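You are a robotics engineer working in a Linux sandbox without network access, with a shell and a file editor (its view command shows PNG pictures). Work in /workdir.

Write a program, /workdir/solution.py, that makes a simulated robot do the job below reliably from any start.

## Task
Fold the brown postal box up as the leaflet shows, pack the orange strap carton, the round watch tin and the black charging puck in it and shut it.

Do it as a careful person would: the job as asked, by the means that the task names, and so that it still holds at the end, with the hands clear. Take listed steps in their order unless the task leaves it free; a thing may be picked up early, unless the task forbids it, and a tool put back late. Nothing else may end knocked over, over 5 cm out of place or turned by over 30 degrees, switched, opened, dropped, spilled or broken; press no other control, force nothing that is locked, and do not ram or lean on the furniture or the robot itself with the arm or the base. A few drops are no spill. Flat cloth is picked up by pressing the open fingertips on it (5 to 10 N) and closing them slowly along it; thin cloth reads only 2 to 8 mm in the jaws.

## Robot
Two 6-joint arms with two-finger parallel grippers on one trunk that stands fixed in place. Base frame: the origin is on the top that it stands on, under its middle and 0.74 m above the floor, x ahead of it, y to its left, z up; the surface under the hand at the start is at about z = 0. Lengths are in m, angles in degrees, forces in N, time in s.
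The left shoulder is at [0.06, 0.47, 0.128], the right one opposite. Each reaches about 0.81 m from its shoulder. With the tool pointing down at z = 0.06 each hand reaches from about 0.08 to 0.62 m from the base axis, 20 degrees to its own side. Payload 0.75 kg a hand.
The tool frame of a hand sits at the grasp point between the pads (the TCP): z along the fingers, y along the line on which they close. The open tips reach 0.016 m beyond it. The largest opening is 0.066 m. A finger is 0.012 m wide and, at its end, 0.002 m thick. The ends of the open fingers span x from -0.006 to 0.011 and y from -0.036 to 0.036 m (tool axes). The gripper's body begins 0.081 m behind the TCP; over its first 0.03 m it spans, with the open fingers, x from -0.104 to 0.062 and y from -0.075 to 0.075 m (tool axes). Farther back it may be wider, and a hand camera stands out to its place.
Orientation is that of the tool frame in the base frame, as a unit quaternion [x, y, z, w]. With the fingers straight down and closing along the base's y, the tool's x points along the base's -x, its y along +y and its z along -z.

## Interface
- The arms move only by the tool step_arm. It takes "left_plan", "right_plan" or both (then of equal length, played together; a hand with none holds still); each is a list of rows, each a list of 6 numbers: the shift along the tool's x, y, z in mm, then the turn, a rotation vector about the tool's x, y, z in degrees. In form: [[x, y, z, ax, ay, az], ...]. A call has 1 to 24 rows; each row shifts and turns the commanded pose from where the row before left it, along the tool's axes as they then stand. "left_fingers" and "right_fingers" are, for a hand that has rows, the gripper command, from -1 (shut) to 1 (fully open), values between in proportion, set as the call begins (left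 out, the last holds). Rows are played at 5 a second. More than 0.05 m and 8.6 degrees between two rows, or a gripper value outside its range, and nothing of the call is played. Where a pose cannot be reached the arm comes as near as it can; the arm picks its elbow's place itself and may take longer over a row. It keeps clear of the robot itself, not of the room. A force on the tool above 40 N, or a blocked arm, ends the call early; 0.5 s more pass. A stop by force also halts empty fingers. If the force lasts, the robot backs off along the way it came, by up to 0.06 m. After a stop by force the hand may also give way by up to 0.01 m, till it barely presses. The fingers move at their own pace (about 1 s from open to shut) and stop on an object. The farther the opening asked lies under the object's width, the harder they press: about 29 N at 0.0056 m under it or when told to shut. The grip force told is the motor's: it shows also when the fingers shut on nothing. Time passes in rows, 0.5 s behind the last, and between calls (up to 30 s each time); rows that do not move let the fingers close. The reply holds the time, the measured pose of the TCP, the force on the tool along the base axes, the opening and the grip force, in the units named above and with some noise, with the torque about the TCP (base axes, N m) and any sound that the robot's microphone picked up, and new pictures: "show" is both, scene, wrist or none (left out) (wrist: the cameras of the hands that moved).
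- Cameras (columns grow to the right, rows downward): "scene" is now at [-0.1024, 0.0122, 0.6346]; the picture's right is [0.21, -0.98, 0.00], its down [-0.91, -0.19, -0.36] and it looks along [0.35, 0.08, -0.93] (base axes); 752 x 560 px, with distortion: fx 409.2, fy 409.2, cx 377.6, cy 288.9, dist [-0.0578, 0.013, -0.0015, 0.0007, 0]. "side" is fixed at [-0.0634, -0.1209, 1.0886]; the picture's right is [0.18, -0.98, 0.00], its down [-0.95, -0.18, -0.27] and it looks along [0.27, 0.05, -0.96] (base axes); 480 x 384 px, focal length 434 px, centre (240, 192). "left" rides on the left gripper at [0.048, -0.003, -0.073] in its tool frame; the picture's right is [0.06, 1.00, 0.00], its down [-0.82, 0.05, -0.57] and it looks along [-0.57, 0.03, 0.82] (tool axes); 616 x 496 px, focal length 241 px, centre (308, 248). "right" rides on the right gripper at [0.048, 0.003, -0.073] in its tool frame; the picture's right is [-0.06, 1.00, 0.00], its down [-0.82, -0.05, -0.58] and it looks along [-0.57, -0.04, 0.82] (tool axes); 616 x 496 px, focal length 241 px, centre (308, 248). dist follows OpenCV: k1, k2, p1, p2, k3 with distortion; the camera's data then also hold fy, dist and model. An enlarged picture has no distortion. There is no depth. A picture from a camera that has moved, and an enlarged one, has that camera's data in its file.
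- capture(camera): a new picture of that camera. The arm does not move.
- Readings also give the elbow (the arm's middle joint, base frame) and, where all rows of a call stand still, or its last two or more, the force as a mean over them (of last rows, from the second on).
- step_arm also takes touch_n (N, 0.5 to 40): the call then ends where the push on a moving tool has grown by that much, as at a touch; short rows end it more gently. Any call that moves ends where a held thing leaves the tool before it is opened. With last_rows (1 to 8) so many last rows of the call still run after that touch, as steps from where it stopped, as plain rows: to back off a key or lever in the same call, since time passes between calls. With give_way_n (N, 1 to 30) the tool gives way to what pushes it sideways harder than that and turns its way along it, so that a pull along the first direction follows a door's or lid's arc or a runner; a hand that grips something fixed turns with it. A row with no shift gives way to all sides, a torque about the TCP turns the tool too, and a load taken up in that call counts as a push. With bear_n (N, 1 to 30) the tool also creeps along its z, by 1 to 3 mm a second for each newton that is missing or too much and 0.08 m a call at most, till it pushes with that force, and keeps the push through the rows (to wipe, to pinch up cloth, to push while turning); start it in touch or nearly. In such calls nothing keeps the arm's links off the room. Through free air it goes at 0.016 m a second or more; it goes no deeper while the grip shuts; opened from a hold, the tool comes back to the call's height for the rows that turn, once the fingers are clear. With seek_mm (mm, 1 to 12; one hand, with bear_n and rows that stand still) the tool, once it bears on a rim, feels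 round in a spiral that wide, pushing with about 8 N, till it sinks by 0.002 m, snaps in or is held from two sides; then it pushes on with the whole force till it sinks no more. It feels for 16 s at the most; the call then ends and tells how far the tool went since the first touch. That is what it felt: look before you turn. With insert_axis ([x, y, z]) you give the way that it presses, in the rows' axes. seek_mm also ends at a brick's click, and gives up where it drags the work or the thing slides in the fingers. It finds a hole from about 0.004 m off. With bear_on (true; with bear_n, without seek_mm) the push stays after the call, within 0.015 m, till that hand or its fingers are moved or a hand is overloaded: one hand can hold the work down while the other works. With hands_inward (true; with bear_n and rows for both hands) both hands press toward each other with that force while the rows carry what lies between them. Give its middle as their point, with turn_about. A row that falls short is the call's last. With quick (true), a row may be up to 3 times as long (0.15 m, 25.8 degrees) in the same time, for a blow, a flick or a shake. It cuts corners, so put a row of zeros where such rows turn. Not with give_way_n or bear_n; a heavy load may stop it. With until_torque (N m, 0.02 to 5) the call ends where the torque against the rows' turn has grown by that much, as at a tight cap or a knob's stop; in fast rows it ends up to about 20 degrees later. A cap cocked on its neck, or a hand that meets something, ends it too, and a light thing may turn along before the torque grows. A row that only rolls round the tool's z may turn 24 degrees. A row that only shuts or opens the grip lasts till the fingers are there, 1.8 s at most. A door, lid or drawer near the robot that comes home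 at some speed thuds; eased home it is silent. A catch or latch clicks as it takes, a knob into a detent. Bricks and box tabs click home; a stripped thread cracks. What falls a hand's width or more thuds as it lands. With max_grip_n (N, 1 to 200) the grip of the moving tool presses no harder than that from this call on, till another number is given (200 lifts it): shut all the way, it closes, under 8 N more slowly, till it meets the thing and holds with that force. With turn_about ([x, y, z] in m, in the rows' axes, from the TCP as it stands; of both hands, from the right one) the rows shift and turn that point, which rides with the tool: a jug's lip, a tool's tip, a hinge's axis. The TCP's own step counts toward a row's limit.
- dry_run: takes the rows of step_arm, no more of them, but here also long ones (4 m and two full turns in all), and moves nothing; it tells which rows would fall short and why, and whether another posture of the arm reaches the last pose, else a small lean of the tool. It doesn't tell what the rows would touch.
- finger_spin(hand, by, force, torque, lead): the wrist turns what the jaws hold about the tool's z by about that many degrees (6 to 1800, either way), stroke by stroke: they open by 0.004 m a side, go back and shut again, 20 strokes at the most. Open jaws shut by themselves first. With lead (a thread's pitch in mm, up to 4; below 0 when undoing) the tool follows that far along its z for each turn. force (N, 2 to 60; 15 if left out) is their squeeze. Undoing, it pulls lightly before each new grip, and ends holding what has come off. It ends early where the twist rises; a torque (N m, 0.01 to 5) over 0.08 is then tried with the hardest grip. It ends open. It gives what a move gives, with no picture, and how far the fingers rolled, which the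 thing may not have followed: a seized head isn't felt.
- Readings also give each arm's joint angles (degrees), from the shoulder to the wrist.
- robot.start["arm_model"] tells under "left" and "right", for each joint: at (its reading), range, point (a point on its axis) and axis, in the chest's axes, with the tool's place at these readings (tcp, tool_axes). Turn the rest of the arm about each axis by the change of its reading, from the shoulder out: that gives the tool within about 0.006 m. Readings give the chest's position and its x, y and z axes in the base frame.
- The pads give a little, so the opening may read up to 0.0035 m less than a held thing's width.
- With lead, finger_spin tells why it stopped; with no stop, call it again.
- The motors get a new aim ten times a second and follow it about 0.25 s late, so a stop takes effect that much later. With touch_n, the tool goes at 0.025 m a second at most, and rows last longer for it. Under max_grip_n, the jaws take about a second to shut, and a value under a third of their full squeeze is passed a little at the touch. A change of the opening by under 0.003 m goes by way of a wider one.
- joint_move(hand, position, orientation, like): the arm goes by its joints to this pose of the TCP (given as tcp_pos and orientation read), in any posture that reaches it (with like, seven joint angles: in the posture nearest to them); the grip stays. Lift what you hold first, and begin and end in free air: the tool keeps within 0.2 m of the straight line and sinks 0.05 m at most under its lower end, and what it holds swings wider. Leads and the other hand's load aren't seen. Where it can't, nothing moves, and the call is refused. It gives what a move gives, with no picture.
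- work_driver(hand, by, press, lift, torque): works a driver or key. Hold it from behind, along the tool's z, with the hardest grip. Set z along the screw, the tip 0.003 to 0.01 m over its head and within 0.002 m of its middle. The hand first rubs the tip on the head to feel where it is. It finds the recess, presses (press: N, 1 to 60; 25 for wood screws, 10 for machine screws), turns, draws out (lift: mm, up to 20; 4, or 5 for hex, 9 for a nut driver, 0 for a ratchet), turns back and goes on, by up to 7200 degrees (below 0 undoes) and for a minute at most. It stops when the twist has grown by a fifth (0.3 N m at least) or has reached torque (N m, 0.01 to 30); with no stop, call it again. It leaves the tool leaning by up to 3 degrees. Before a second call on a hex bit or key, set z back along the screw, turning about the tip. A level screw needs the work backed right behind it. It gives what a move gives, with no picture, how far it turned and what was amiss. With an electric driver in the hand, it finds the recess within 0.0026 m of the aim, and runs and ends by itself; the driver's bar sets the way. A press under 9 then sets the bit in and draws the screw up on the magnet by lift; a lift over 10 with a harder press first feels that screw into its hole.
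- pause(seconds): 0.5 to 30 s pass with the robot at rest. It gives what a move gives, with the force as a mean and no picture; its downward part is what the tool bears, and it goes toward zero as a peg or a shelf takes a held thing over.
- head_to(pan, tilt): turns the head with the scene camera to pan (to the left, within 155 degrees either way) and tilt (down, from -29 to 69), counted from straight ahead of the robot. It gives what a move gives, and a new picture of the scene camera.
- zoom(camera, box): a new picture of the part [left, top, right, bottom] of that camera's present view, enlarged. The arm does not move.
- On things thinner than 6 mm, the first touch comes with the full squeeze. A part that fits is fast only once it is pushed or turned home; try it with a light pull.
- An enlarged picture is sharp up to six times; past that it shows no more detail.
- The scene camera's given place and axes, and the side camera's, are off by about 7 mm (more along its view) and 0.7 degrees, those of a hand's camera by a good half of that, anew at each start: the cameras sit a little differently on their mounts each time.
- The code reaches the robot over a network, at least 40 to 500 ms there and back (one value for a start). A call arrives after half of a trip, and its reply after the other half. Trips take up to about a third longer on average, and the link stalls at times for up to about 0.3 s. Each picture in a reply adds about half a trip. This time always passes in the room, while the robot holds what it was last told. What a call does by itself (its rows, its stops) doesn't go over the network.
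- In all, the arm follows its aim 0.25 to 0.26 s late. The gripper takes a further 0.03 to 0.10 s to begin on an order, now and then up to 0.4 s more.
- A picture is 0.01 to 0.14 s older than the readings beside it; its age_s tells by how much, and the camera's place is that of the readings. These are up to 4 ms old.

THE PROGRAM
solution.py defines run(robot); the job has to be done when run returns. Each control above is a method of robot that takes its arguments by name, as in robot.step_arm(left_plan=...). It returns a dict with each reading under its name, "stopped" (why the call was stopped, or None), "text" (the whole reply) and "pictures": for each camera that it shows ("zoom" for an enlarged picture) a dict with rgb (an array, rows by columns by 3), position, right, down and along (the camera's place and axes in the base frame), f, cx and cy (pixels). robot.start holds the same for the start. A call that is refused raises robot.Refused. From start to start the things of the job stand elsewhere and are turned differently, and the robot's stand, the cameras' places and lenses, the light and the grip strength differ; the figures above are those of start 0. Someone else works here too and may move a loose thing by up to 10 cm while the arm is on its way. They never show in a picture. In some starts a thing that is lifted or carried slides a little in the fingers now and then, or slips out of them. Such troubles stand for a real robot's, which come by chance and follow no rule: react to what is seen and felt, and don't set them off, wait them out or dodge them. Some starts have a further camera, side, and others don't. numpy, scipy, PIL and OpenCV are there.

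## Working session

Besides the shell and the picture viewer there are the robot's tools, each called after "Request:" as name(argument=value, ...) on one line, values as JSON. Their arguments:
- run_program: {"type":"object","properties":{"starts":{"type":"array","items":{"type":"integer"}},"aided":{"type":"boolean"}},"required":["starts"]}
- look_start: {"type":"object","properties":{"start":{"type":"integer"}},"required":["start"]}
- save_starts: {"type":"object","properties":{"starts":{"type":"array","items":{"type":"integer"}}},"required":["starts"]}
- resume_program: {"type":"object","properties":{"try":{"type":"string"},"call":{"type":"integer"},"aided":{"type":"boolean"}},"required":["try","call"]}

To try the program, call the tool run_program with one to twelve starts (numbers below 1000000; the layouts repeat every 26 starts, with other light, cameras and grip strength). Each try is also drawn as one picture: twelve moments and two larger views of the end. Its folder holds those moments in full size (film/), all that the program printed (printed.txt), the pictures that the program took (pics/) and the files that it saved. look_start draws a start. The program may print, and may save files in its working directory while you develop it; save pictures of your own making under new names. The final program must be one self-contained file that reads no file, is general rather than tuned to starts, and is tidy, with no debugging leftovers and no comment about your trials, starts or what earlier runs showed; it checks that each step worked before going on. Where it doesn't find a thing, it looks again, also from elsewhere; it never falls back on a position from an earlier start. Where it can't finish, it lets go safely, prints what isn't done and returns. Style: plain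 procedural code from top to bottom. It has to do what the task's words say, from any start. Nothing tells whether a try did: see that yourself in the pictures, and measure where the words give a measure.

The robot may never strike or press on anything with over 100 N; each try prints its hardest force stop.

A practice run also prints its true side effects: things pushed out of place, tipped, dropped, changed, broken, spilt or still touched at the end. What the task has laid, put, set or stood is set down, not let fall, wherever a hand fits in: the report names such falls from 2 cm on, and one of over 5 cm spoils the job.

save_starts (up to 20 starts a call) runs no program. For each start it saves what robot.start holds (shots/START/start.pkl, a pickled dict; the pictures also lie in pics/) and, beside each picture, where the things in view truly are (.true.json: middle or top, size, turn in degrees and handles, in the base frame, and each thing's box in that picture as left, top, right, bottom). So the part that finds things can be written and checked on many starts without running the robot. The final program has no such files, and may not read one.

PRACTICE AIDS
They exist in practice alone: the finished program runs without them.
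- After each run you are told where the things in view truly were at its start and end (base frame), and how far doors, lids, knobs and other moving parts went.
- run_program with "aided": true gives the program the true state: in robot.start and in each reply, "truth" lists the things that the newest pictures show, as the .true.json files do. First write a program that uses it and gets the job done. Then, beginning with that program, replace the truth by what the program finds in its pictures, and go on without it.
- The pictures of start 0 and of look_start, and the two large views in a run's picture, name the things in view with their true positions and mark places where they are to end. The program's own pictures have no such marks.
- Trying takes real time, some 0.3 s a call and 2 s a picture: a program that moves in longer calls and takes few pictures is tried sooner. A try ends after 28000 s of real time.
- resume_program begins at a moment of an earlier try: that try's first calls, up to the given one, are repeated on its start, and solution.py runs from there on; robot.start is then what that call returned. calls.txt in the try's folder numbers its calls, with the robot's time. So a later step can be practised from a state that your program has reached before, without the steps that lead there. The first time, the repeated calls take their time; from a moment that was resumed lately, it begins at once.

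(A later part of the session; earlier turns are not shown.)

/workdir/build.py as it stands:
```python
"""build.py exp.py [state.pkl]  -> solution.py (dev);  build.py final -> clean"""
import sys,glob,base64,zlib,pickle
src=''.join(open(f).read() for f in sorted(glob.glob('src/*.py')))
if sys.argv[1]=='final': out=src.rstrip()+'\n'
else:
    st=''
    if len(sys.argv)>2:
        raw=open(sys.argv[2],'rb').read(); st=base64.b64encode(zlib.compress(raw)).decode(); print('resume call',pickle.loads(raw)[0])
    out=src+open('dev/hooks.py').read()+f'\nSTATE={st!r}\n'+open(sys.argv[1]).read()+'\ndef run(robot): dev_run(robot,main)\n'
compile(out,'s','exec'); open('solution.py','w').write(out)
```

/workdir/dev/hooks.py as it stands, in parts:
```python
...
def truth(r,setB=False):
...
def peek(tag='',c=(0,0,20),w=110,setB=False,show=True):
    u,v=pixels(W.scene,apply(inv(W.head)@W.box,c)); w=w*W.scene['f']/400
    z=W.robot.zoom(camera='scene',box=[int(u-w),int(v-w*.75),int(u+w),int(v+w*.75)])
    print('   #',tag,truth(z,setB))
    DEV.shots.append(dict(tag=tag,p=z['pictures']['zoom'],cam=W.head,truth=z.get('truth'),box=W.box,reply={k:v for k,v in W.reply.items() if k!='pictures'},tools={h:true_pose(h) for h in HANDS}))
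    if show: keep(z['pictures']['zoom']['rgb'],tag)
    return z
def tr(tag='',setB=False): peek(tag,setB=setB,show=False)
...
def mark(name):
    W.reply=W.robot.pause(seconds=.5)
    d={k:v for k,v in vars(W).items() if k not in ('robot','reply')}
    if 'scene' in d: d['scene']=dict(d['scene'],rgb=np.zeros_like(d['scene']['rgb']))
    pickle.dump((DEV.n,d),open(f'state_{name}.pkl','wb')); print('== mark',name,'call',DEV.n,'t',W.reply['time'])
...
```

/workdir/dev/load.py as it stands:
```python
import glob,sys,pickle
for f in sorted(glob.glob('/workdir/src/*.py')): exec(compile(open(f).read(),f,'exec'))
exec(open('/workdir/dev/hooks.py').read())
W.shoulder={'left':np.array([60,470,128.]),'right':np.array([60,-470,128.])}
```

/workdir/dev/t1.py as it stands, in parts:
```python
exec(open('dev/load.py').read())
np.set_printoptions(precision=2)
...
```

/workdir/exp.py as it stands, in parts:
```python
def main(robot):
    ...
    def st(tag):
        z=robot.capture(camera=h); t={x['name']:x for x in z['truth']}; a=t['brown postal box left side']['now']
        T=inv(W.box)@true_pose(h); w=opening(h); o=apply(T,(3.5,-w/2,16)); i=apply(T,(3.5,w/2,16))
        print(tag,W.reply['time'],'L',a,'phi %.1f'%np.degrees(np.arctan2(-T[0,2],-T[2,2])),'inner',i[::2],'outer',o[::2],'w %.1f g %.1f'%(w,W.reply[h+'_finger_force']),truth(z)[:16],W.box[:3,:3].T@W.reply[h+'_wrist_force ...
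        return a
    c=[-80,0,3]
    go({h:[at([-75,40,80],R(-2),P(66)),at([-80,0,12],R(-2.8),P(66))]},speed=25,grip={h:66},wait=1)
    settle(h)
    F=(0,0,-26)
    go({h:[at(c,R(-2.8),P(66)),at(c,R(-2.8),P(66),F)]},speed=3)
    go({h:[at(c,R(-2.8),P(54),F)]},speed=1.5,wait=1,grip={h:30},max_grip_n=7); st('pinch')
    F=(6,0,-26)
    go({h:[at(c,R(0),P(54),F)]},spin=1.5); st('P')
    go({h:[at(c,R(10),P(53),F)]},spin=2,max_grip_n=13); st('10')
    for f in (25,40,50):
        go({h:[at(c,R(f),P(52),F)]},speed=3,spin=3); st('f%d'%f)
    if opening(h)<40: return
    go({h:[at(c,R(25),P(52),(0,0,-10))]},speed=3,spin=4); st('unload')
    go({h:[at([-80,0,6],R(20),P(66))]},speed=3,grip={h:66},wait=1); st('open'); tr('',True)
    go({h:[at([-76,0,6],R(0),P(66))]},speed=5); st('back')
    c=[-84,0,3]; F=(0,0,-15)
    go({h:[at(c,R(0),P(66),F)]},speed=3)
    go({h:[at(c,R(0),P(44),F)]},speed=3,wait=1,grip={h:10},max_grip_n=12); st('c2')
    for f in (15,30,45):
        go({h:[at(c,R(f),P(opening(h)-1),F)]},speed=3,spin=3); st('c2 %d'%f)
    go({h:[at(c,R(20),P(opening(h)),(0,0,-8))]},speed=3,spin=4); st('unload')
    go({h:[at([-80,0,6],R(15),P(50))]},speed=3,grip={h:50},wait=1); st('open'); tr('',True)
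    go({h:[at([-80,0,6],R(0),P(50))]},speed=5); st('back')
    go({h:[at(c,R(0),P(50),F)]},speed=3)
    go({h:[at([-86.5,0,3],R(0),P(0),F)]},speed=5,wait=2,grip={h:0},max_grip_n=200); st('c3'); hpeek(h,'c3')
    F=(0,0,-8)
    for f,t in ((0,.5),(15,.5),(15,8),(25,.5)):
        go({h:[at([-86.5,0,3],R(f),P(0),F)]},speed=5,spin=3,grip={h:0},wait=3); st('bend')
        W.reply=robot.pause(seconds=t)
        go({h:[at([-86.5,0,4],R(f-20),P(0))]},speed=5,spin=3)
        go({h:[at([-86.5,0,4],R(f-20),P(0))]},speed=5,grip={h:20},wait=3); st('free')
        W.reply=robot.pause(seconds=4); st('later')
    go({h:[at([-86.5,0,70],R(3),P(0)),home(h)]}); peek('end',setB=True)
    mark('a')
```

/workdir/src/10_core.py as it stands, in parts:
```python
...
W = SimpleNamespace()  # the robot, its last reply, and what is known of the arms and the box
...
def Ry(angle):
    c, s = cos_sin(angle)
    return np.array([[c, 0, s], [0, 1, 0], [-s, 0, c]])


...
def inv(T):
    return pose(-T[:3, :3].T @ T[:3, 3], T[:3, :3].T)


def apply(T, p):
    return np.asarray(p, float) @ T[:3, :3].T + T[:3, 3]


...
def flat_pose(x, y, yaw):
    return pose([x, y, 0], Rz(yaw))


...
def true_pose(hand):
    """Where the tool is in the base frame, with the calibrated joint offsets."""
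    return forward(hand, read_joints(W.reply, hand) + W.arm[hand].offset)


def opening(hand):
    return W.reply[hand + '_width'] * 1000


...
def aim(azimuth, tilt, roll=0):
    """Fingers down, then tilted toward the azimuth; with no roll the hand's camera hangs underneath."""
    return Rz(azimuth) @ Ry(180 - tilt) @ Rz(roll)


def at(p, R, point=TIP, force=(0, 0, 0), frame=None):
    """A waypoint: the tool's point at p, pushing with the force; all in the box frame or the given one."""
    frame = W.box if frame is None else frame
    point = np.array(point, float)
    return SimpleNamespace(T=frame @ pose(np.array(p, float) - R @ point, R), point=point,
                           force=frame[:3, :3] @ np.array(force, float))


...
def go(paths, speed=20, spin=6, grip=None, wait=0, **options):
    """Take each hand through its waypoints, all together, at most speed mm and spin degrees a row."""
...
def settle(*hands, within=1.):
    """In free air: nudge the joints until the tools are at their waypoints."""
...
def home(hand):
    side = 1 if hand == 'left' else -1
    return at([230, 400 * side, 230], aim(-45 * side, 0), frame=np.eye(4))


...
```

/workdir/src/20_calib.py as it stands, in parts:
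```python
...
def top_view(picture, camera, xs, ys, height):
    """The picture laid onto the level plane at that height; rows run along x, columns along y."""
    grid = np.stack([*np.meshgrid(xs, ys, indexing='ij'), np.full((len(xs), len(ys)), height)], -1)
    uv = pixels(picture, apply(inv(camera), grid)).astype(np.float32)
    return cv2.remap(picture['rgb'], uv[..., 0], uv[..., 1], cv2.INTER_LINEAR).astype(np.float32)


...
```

```bash
cd /workdir && python3 - <<'EOF'
s=open('exp.py').read()
s=s.replace("""    go({h:[at(c,R(25),P(52),(0,0,-10))]},speed=3,spin=4); st('unload')
    go({h:[at([-80,0,6],R(20),P(66))]},speed=3,grip={h:66},wait=1); st('open'); tr('',True)
""","""    go({h:[at([-84,0,3],R(50),P(46),(0,0,-15))]},speed=3,spin=4); W.reply=robot.pause(seconds=8); st('held')
    go({h:[at([-78,0,6],R(50),P(66))]},speed=3,grip={h:66},wait=1); st('open'); tr('',True)
""")
s=s.replace("""    go({h:[at(c,R(20),P(opening(h)),(0,0,-8))]},speed=3,spin=4); st('unload')
    go({h:[at([-80,0,6],R(15),P(50))]},speed=3,grip={h:50},wait=1); st('open'); tr('',True)
""","""    go({h:[at([-78,0,6],R(45),P(66))]},speed=3,grip={h:66},wait=1); st('open'); tr('',True)
""")
s=s.replace("go({h:[at([-80,0,6],R(0),P(50))]},speed=5); st('back')","go({h:[at([-78,0,6],R(0),P(66))]},speed=5); st('back')")
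s=s.replace("go({h:[at(c,R(0),P(50),F)]},speed=3)","go({h:[at(c,R(0),P(44),F)]},speed=3,grip={h:44})")
s=s.replace("""        go({h:[at([-86.5,0,4],R(f-20),P(0))]},speed=5,spin=3)
        go({h:[at([-86.5,0,4],R(f-20),P(0))]},speed=5,grip={h:20},wait=3); st('free')""","""        go({h:[at([-82,0,5],R(f-15),P(40))]},speed=5,grip={h:40},wait=1); st('free'); tr('',True)""")
s=s.replace("go({h:[at([-86.5,0,3],R(f),P(0),F)]},speed=5,spin=3,grip={h:0},wait=3); st('bend')","go({h:[at([-86.5,0,3],R(0),P(0),F),at([-86.5,0,3],R(f),P(0),F)]},speed=5,spin=3,grip={h:0},wait=1); st('bend')")
s=s.replace("F=(6,0,-26)","F=(5,0,-26)")
open('exp.py','w').write(s)
EOF
python3 build.py exp.py runs/009_start0/state_cal.pkl
```

```text
resume call 25
```

Request:
resume_program(try="009_start0", call=25, aided=true)

```text
start 0: the program ran to its end; ended at 142 s after 78 calls; force stops 0; side effects: none; picture: runs/017_start0/film.png
truly, at the start (base frame, m): brown postal box middle [0.195, -0.045, 0.002], turned 164.0 degrees; orange strap carton middle [0.11, 0.253, 0.013], turned 111.0 degrees; brown postal box inside top [0.195, -0.047, 0.003], turned 164.0 degrees; round watch tin middle [0.038, 0.229, 0.014], turned 108.0 degrees; black charging puck middle [0.179, 0.275, 0.013], turned 108.0 degrees; brown postal box left lid wing middle [0.239, -0.254, 0.002], turned to 0.0 degrees (shut 90.0, open 0.0); goods tray middle [0.11, 0.253, 0.006], turned 108.0 degrees; brown postal box lid flap middle [0.12, -0.307, 0.002], turned to 0.0 degrees (shut 90.0, open 0.0); brown postal box left back ear middle [0.275, -0.167, 0.002], turned to 0.0 degrees (shut 90.0, open 0.0); brown postal box inner wall middle [0.236, 0.099, 0.002], turned to 0.0 degrees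 (shut 90.0, open 0.0); brown postal box lid middle [0.144, -0.224, 0.002], turned to 0.0 degrees (shut 90.0, open 0.0); brown postal box wall top middle [0.229, 0.073, 0.002], turned to -0.0 degrees (shut 90.0, open 0.0); brown postal box front wall middle [0.221, 0.047, 0.002], turned to -0.0 degrees (shut 90.0, open 0.0); brown postal box left front ear middle [0.328, 0.018, 0.002], turned to -0.0 degrees (shut 90.0, open 0.0); brown postal box right front ear middle [0.116, 0.079, 0.002], turned to -0.0 degrees (shut 90.0, open 0.0); postal box leaflet middle [0.464, -0.016, 0.133], turned -83.0 degrees
truly, at the end (base frame, m): brown postal box middle [0.177, -0.039, 0.002], turned 161.0 degrees; orange strap carton middle [0.11, 0.253, 0.013], turned 111.0 degrees; brown postal box inside top [0.176, -0.04, 0.003], turned 161.0 degrees; round watch tin middle [0.038, 0.229, 0.014], turned 108.0 degrees; black charging puck middle [0.179, 0.275, 0.013], turned 108.0 degrees; brown postal box left lid wing middle [0.208, -0.25, 0.002], turned to 0.1 degrees (shut 90.0, open 0.0); brown postal box lid flap middle [0.086, -0.295, 0.002], turned to -0.0 degrees (shut 90.0, open 0.0); goods tray middle [0.11, 0.253, 0.006], turned 108.0 degrees; brown postal box left back ear middle [0.237, -0.161, 0.023], turned to 0.1 degrees (shut 90.0, open 0.0); brown postal box lid middle [0.115, -0.214, 0.002], turned to 0.0 degrees (shut 90.0, open 0.0); brown postal box back wall middle [0.145, -0.129, 0.002], turned to -0.0 degrees (shut 90.0, open 0.0); brown postal box inner wall middle [0.227, 0.103, 0.002], turned to -0.0 degrees (shut 90.0, open 0.0); brown postal box right lid wing middle [0.019, -0.184, 0.002], turned to 0.0 degrees (shut 90.0, open 0.0); brown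 postal box left side middle [0.269, -0.071, 0.023], turned to 63.4 degrees (shut 90.0, open 0.0); brown postal box wall top middle [0.218, 0.078, 0.002], turned to -0.0 degrees (shut 90.0, open 0.0); brown postal box right front ear middle [0.105, 0.09, 0.002], turned to 0.3 degrees (shut 90.0, open 0.0)
truly, parts that move: brown postal box left lid wing turns from 90 (shut) to 0 (open) degrees: 0 at the start, 0 to 0.1 on the way, 0.1 at the end; brown postal box lid flap turns from 90 (shut) to 0 (open) degrees: 0 at the start, 0 to 0 on the way, -0 at the end; brown postal box left back ear turns from 90 (shut) to 0 (open) degrees: 0 at the start, 0 to 0.1 on the way, 0.1 at the end; brown postal box inner wall turns from 90 (shut) to 0 (open) degrees: 0 at the start, 0 to 0 on the way, -0 at the end; brown postal box lid turns from 90 (shut) to 0 (open) degrees: 0 at the start, -0.1 to 0 on the way, 0 at the end; brown postal box wall top turns from 90 (shut) to 0 (open) degrees: -0 at the start, -0 to -0 on the way, -0 at the end; brown postal box front wall turns from 90 (shut) to 0 (open) degrees: -0 at the start, -0 to 0.4 on the way, 0.1 at the end; brown postal box left front ear turns from 90 (shut) to 0 (open) degrees: -0 at the start, -0 to -0 on the way, -0 at the end
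2,-2 L=27
back 67.4 L 27.0 phi 0.0 inner [-79.    6.7] outer [-144.5    6.8] w 65.5 g 0.0 dbox 0,0,-0 L=27 [ 1.9  9.9 -0.4]
c2 70.7 L 28.6 phi -0.1 inner [-83.9   4. ] outer [-126.4    3.9] w 42.5 g 4.9 dbox 0,0,-0 L=29 [-1.9 -7.6  7.8]
c2 15 72.9 L 44.9 phi 14.4 inner [-86.3   4.7] outer [-122.9   14.1] w 37.8 g 11.0 dbox 1,0,-0 L=45 [-1.8 -7.4  7.5]
c2 30 74.7 L 60.2 phi 29.2 inner [-86.2   5.2] outer [-118.6   23.3] w 37.1 g 11.4 dbox 1,0,-0 L=60 [-1.9 -2.  19.2]
c2 45 76.6 L 75.6 phi 44.4 inner [-85.3   5. ] outer [-111.8   30.9] w 37.1 g 10.7 dbox 1,0,-0 L=76 [-2.9  6.3 19.1]
open 78.5 L 35.5 phi 44.5 inner [-81.4   6.8] outer [-128.4   53. ] w 65.9 g 0.0 dbox 2,1,-0 L=36 [-1.1 -2.2 -5.1]
   #  dbox 2,1,-0 L=36
back 81.0 L 35.5 phi 0.3 inner [-80.    5.9] outer [-145.9    6.2] w 65.9 g 0.1 dbox 0,0,-0 L=36 [2.7 9.4 0.4]
c3 84.5 L 87.3 phi -0.5 inner [-86.4   3.5] outer [-88.2   3.5] w 1.8 g 28.8 dbox -1,-0,-0 L= [ -3.9 -10.6   6.1]
   # c3 dbox -1,-0,-0 L=87
bend 86.4 L 87.8 phi -0.3 inner [-85.9   3.6] outer [-87.7   3.6] w 1.8 g 29.4 dbox -1,-0,-0 L= [-3.  -7.5  1.4]
free 89.3 L 48.4 phi -15.8 inner [-73.9  12.4] outer [-110.9    1.9] w 38.5 g 0.0 dbox 10,2,-0 L=4 [ 5.2  9.4 12.2]
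   #  dbox 10,2,-0 L=48
later 94.2 L 48.4 phi -15.8 inner [-84.   12.3] outer [-121.     1.8] w 38.5 g 0.0 dbox 0,0,-0 L=48 [ 4.2  9.1 13.6]
bend 97.5 L 104.5 phi 15.1 inner [-91.    9.2] outer [-92.8   9.7] w 1.8 g 29.0 dbox -7,-3,-1 L= [-2.7  1.6 15.6]
free 100.3 L 56.3 phi -0.0 inner [-83.3   4.8] outer [-123.3    4.8] w 40.0 g 0.1 dbox 1,-1,-1 L=5 [2.2 8.9 0.5]
   #  dbox 1,-1,-1 L=56
later 105.2 L 56.3 phi -0.1 inner [-84.5   5.3] outer [-124.5    5.2] w 40.0 g 0.0 dbox 0,0,-0 L=56 [2.  7.  1.3]
bend 108.2 L 103.8 phi 14.7 inner [-88.1   4. ] outer [-89.9   4.4] w 1.8 g 28.8 dbox -3,-0,-1 L= [-2.   0.3 12.5]
free 118.7 L 60.4 phi -0.1 inner [-82.8   5.1] outer [-122.8    5.1] w 40.0 g 0.1 dbox 1,-1,-0 L=6 [2.  9.  1.6]
   #  dbox 1,-1,-0 L=60
later 123.6 L 60.4 phi -0.2 inner [-84.    5.4] outer [-124.     5.2] w 40.0 g 0.1 dbox 0,0,-0 L=60 [2.4 7.1 0.8]
bend 127.3 L 111.7 phi 24.6 inner [-87.9   3.4] outer [-89.6   4.1] w 1.8 g 28.5 dbox -3,-0,-1 L= [-0.9  0.1 11.9]
free 130.1 L 63.4 phi 9.8 inner [-83.6   6.2] outer [-123.   13.] w 40.0 g 0.0 dbox 1,0,-0 L=63 [-0.1 -0.3 -5. ]
   #  dbox 1,0,-0 L=63
later 134.9 L 63.4 phi 9.8 inner [-84.5   7.5] outer [-123.9   14.3] w 40.0 g 0.0 dbox 0,0,-0 L=63 [ 0.9 -2.2 -3.2]
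   # end dbox 0,0,-0 L=63
== mark a call 103 t 141.7
```

```bash
cd /workdir && head -12 runs/017_start0/printed.txt | cut -c1-110
cat > exp.py <<'EOF'
def main(robot):
    h='right'; R=lambda f:Ry(f)@aim(-90,0); P=lambda w:(3.5,w/2,16)
    def st(tag):
        z=robot.capture(camera=h)
        T=inv(W.box)@true_pose(h); w=opening(h); o=apply(T,(3.5,-w/2,16))
        print(tag,W.reply['time'],'phi %.1f'%np.degrees(np.arctan2(-T[0,2],-T[2,2])),'outer',o[::2],'w %.1f g %.1f'%(w,W.reply[h+'_finger_force']),truth(z),W.box[:3,:3].T@W.reply[h+'_wrist_force'])
    def wall(f,r,F=(0,0,0)): return at(np.array([-86.5,0,1.5])+Ry(f)@[0,0,r],R(f),P(0),F)
    go({h:[wall(-20,90),wall(-20,22)]},grip={h:40}); settle(h)
    for f,t in ((40,10),(50,10),(60,10)):
        go({h:[wall(-15,22)]},grip={h:0},wait=3,max_grip_n=200)
        go({h:[wall(a,22,(0,0,-6)) for a in range(-10,f+1,10)]},speed=8,spin=5); st('bend')
        W.reply=robot.pause(seconds=t); st('held'); peek('held',w=200)
        go({h:[wall(a,22,(0,0,-3)) for a in range(f-10,f-51,-10)]},speed=8,spin=5)
        go({h:[wall(f-55,24)]},grip={h:40},wait=2); st('free'); tr('',True)
    go({h:[wall(0,80),home(h)]}); peek('end',setB=True)
    mark('a')
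EOF
python3 build.py exp.py runs/017_start0/state_a.pkl
```

```text
   # start dbox 0,0,-0 
pinch 43.4 L 0.1 phi -2.5 inner [-80.7   3.7] outer [-134.3    1.3] w 53.6 g 7.9 dbox -1,-0,-0  [ 0.5  2.4 12.
P 44.8 L 2.4 phi -0.5 inner [-80.9   3.6] outer [-134.2    3.1] w 53.3 g 7.2 dbox -1,-0,-0 L= [-6.9 -7.5 13.9]
10 47.2 L 12.9 phi 8.7 inner [-79.5   3.5] outer [-131.8   11.5] w 52.9 g 11.5 dbox 0,-1,-1 L=1 [-7.3 -6.6 15.
f25 49.1 L 29.7 phi 23.4 inner [-78.3   3.6] outer [-125.8   24.2] w 51.8 g 11.1 dbox 2,-2,-2 L=3 [-6.4  2.3 2
f40 50.9 L 42.9 phi 37.9 inner [-82.5   4.2] outer [-119.7   33.2] w 47.2 g 8.6 dbox 2,-2,-2 L=4 [-8.2 -1.1 25
f50 52.5 L 50.6 phi 47.7 inner [-85.1   4.5] outer [-115.    37.5] w 44.6 g 11.2 dbox 2,-3,-2 L=5 [-9.8  5.4 2
held 62.8 L 51.7 phi 49.0 inner [-85.    4.7] outer [-114.2   38.3] w 44.6 g 11.1 dbox 2,-3,-2 L=5 [ 0.4  0.7 
open 64.7 L 27.0 phi 49.8 inner [-80.9   6.1] outer [-123.2   56.1] w 65.5 g 0.0 dbox 4,-2,-2 L=2 [ 0.6 -1.9 -
   #  dbox 4,-2,-2 L=27
back 67.4 L 27.0 phi 0.0 inner [-79.    6.7] outer [-144.5    6.8] w 65.5 g 0.0 dbox 0,0,-0 L=27 [ 1.9  9.9 -0
c2 70.7 L 28.6 phi -0.1 inner [-83.9   4. ] outer [-126.4    3.9] w 42.5 g 4.9 dbox 0,0,-0 L=29 [-1.9 -7.6  7.
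resume call 103
```

Request:
resume_program(try="017_start0", call=103, aided=true)

```text
start 0: the program ran to its end; ended at 219 s after 36 calls; force stops 0; side effects: none; picture: runs/018_start0/film.png
truly, at the start (base frame, m): brown postal box middle [0.195, -0.045, 0.002], turned 164.0 degrees; orange strap carton middle [0.11, 0.253, 0.013], turned 111.0 degrees; brown postal box inside top [0.195, -0.047, 0.003], turned 164.0 degrees; round watch tin middle [0.038, 0.229, 0.014], turned 108.0 degrees; black charging puck middle [0.179, 0.275, 0.013], turned 108.0 degrees; brown postal box left lid wing middle [0.239, -0.254, 0.002], turned to 0.0 degrees (shut 90.0, open 0.0); goods tray middle [0.11, 0.253, 0.006], turned 108.0 degrees; brown postal box lid flap middle [0.12, -0.307, 0.002], turned to 0.0 degrees (shut 90.0, open 0.0); brown postal box left back ear middle [0.275, -0.167, 0.002], turned to 0.0 degrees (shut 90.0, open 0.0); brown postal box inner wall middle [0.236, 0.099, 0.002], turned to 0.0 degrees (shut 90.0, open 0.0); brown postal box lid middle [0.144, -0.224, 0.002], turned to 0.0 degrees (shut 90.0, open 0.0); brown postal box wall top middle [0.229, 0.073, 0.002], turned to -0.0 degrees (shut 90.0, open 0.0); brown postal box front wall middle [0.221, 0.047, 0.002], turned to -0.0 degrees (shut 90.0, open 0.0); brown postal box left front ear middle [0.328, 0.018, 0.002], turned to -0.0 degrees (shut 90.0, open 0.0); brown postal box right front ear middle [0.116, 0.079, 0.002], turned to -0.0 degrees (shut 90.0, open 0.0); postal box leaflet middle [0.464, -0.016, 0.133], turned -83.0 degrees
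truly, at the end (base frame, m): brown postal box middle [0.175, -0.038, 0.002], turned 161.0 degrees; orange strap carton middle [0.11, 0.253, 0.013], turned 111.0 degrees; brown postal box inside top [0.175, -0.04, 0.003], turned 161.0 degrees; round watch tin middle [0.038, 0.229, 0.014], turned 108.0 degrees; black charging puck middle [0.179, 0.275, 0.013], turned 108.0 degrees; brown postal box left lid wing middle [0.209, -0.25, 0.002], turned to 0.1 degrees (shut 90.0, open 0.0); brown postal box lid flap middle [0.087, -0.296, 0.002], turned to -0.0 degrees (shut 90.0, open 0.0); goods tray middle [0.11, 0.253, 0.006], turned 108.0 degrees; brown postal box left back ear middle [0.229, -0.157, 0.025], turned to -1.0 degrees (shut 90.0, open 0.0); brown postal box lid middle [0.115, -0.215, 0.002], turned to 0.1 degrees (shut 90.0, open 0.0); brown postal box back wall middle [0.144, -0.129, 0.002], turned to -0.1 degrees (shut 90.0, open 0.0); brown postal box inner wall middle [0.224, 0.104, 0.003], turned to -0.0 degrees (shut 90.0, open 0.0); brown postal box right lid wing middle [0.019, -0.185, 0.002], turned to 0.3 degrees (shut 90.0, open 0.0); brown postal box left side middle [0.26, -0.067, 0.026], turned to 83.5 degrees (shut 90.0, open 0.0); brown postal box wall top middle [0.215, 0.078, 0.002], turned to -0.0 degrees (shut 90.0, open 0.0); brown postal box right front ear middle [0.102, 0.09, 0.002], turned to 0.7 degrees (shut 90.0, open 0.0)
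truly, parts that move: brown postal box left lid wing turns from 90 (shut) to 0 (open) degrees: 0 at the start, 0 to 0.1 on the way, 0.1 at the end; brown postal box lid flap turns from 90 (shut) to 0 (open) degrees: 0 at the start, 0 to 0 on the way, -0 at the end; brown postal box left back ear turns from 90 (shut) to 0 (open) degrees: 0 at the start, -11.1 to 0.1 on the way, -1 at the end; brown postal box inner wall turns from 90 (shut) to 0 (open) degrees: 0 at the start, 0 to 0 on the way, -0 at the end; brown postal box lid turns from 90 (shut) to 0 (open) degrees: 0 at the start, -0.2 to 0.1 on the way, 0.1 at the end; brown postal box wall top turns from 90 (shut) to 0 (open) degrees: -0 at the start, -0 to -0 on the way, -0 at the end; brown postal box front wall turns from 90 (shut) to 0 (open) degrees: -0 at the start, -0 to 0.8 on the way, 0.8 at the end; brown postal box left front ear turns from 90 (shut) to 0 (open) degrees: -0 at the start, -11.1 to -0 on the way, -1.1 at the end
bend 154.3 phi 39.6 outer [-70.8  20.4] w 1.8 g 28.5 dbox 1,0,-0 L=130 [-2.8  9.9 10.3]
held 165.0 phi 39.7 outer [-70.5  20.1] w 1.8 g 29.1 dbox 1,-1,-0 L=130 [-1.8  7.1 10.1]
   # held dbox 1,-1,-0 L=130
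free 169.7 phi -14.8 outer [-112.1   18.8] w 40.0 g 0.0 dbox 1,1,-0 L=77 [2.9 8.8 0.2]
   #  dbox 1,1,-0 L=77
bend 175.6 phi 49.2 outer [-70.4  15. ] w 1.8 g 29.3 dbox 3,-1,-1 L=138 Lf=-2 Lb=-2 [-3.2  9.3  8.8]
held 186.3 phi 49.5 outer [-70.   14.8] w 1.8 g 28.9 dbox 3,-1,-1 L=139 Lf=-6 Lb=-6 [-2.2  6.3  6.9]
   # held dbox 3,-1,-1 L=139 Lf=-6 Lb=-6
free 190.7 phi -4.9 outer [-108.4   22.4] w 40.0 g 0.0 dbox -1,-0,-0 L=83 Lf=-1 Lb=-1 [ 2.6  9.  -0.7]
   #  dbox -1,-0,-0 L=83 Lf=-1 Lb=-1
bend 197.1 phi 58.6 outer [-70.1  21.4] w 2.9 g 29.0 dbox 2,-3,-1 TILT 2 z0.005 L=140 R=2 Lf=-10 Lb=-10 [-6.2 10.8 21.6]
held 207.8 phi 58.9 outer [-69.1  22.5] w 2.9 g 29.1 dbox 3,-4,-1 TILT 2 z0.005 L=140 R=2 Lf=-11 Lb=-11 [-4.8  7.7 22.1]
   # held dbox 3,-4,-1 TILT 2 z0.005 L=140 R=2 Lf=-11 Lb=-11
free 212.5 phi 5.2 outer [-102.9   27.5] w 40.0 g 0.1 dbox 3,-1,-0 L=84 R=1 Lf=-1 Lb=-1 [ 0.8  0.9 -3.3]
   #  dbox 3,-1,-0 L=84 R=1 Lf=-1 Lb=-1
   # end dbox 0,0,-0 L=84 Lb=-1
== mark a call 139 t 219.2
```

```bash
cd /workdir
python3 - <<'EOF'
import pickle
s=pickle.load(open('shots/0/start.pkl','rb'))
for h in ('left','right'): print({k:s['arm_model'][h][k] for k in ('at','range','axis')})
EOF
sed -n 1,200p runs/018_start0/calls.txt | tail -3
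```

```text
{'at': [24.58, -13.41, 0.0, 93.99, -0.03, 100.47, 24.41], 'range': [[-175.0, 175.0], [-104.0, 70.0], [0.0, 0.0], [2.0, 178.0], [-175.0, 175.0], [-105.0, 126.0], [-175.0, 175.0]], 'axis': [[0.0, 0.0, -1.0], [0.416, 0.9094, 0.0], [0.0, 0.0, 0.0], [0.416, 0.9094, 0.0], [-0.8971, 0.4104, -0.1637], [0.416, 0.9094, 0.0005], [0.0164, -0.0081, 0.9998]]}
{'at': [0.07, -3.67, 0.0, 99.25, -0.13, 85.52, 0.16], 'range': [[-175.0, 175.0], [-104.0, 70.0], [0.0, 0.0], [2.0, 178.0], [-175.0, 175.0], [-105.0, 126.0], [-175.0, 175.0]], 'axis': [[0.0, 0.0, 1.0], [-0.0012, 1.0, 0.0], [0.0, 0.0, 0.0], [-0.0012, 1.0, 0.0], [0.9953, 0.0012, -0.0973], [-0.0014, 1.0, -0.0022], [-0.0193, -0.0022, -0.9998]]}
137 218.0 s step_arm
138 218.1 s zoom
139 219.2 s pause
```

View /workdir/runs/018_start0/sheet.jpg

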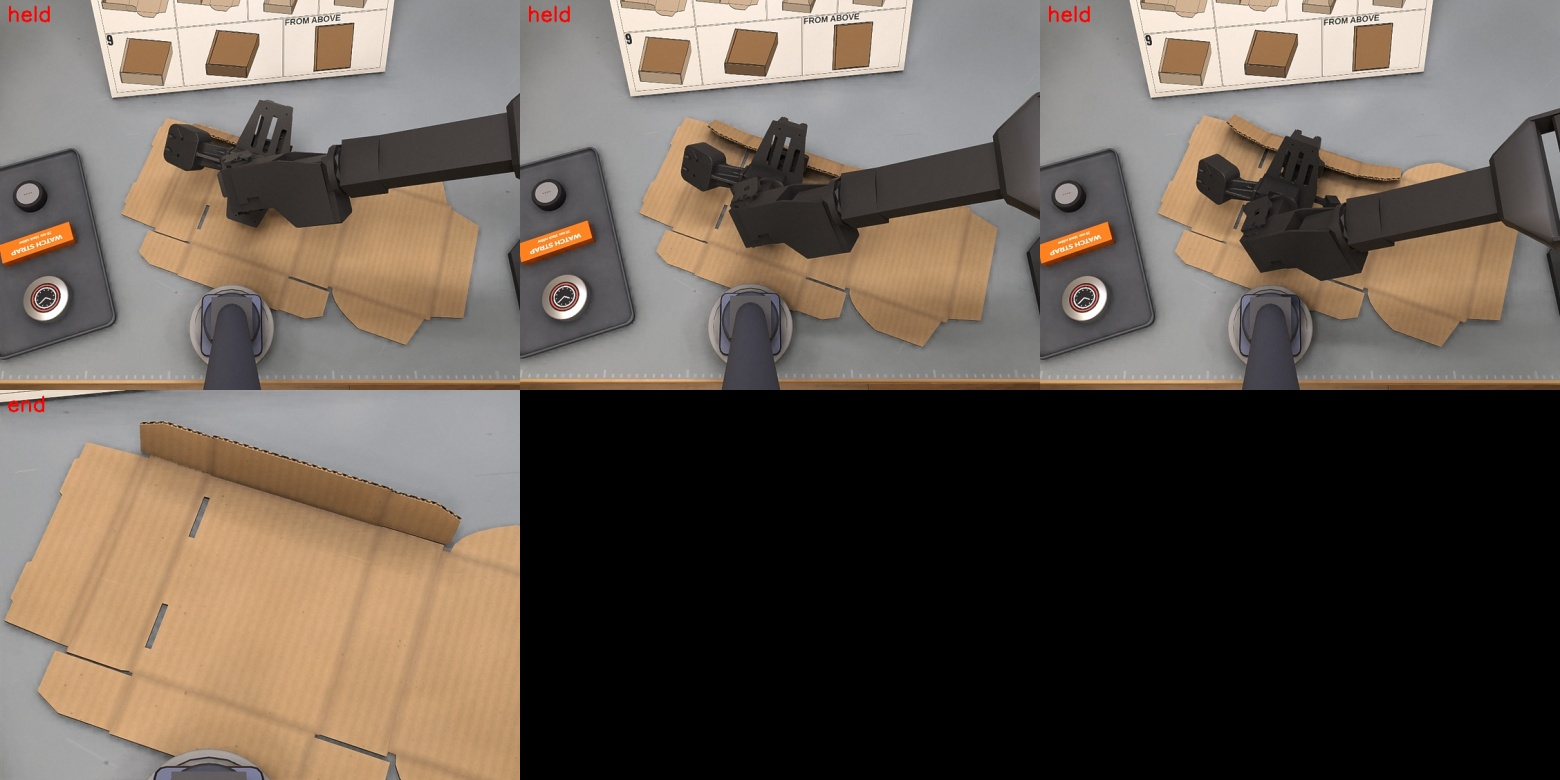

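```bash
cd /workdir && cat > dev/t3.py <<'EOF'
exec(open('dev/load.py').read())
import json
from PIL import Image
def ld(p):
    d=json.load(open(p+'.json')); d['rgb']=np.array(Image.open(p+'.png').convert('RGB')); return d
n,d=pickle.load(open('runs/009_start0/state_cal.pkl','rb')); vars(W).update(d)
p=ld(sorted(glob.glob('runs/009_start0/pics/*scene.png'))[-1][:-4])
cam=flat_pose(195,-45,164)@inv(W.box)@W.head
xs=np.arange(450,-150,-1.);ys=np.arange(600,-600,-1.)
v=top_view(p,cam,xs,ys,0); v=(255*(v/255)**.7).astype(np.uint8)[:,:,::-1].copy()
for x in range(-100,450,50): cv2.line(v,(0,450-x),(1200,450-x),(0,255,255) if x%100==0 else (0,128,128),1); cv2.putText(v,str(x),(2,448-x),0,.4,(0,0,255))
for y in range(-550,600,50): cv2.line(v,(600-y,0),(600-y,600),(0,255,255) if y%100==0 else (0,128,128),1); cv2.putText(v,str(y),(600-y,12),0,.4,(0,0,255))
cv2.imwrite('v/a.jpg',v)
EOF
python3 dev/t3.py
```

```text
(no output)
```

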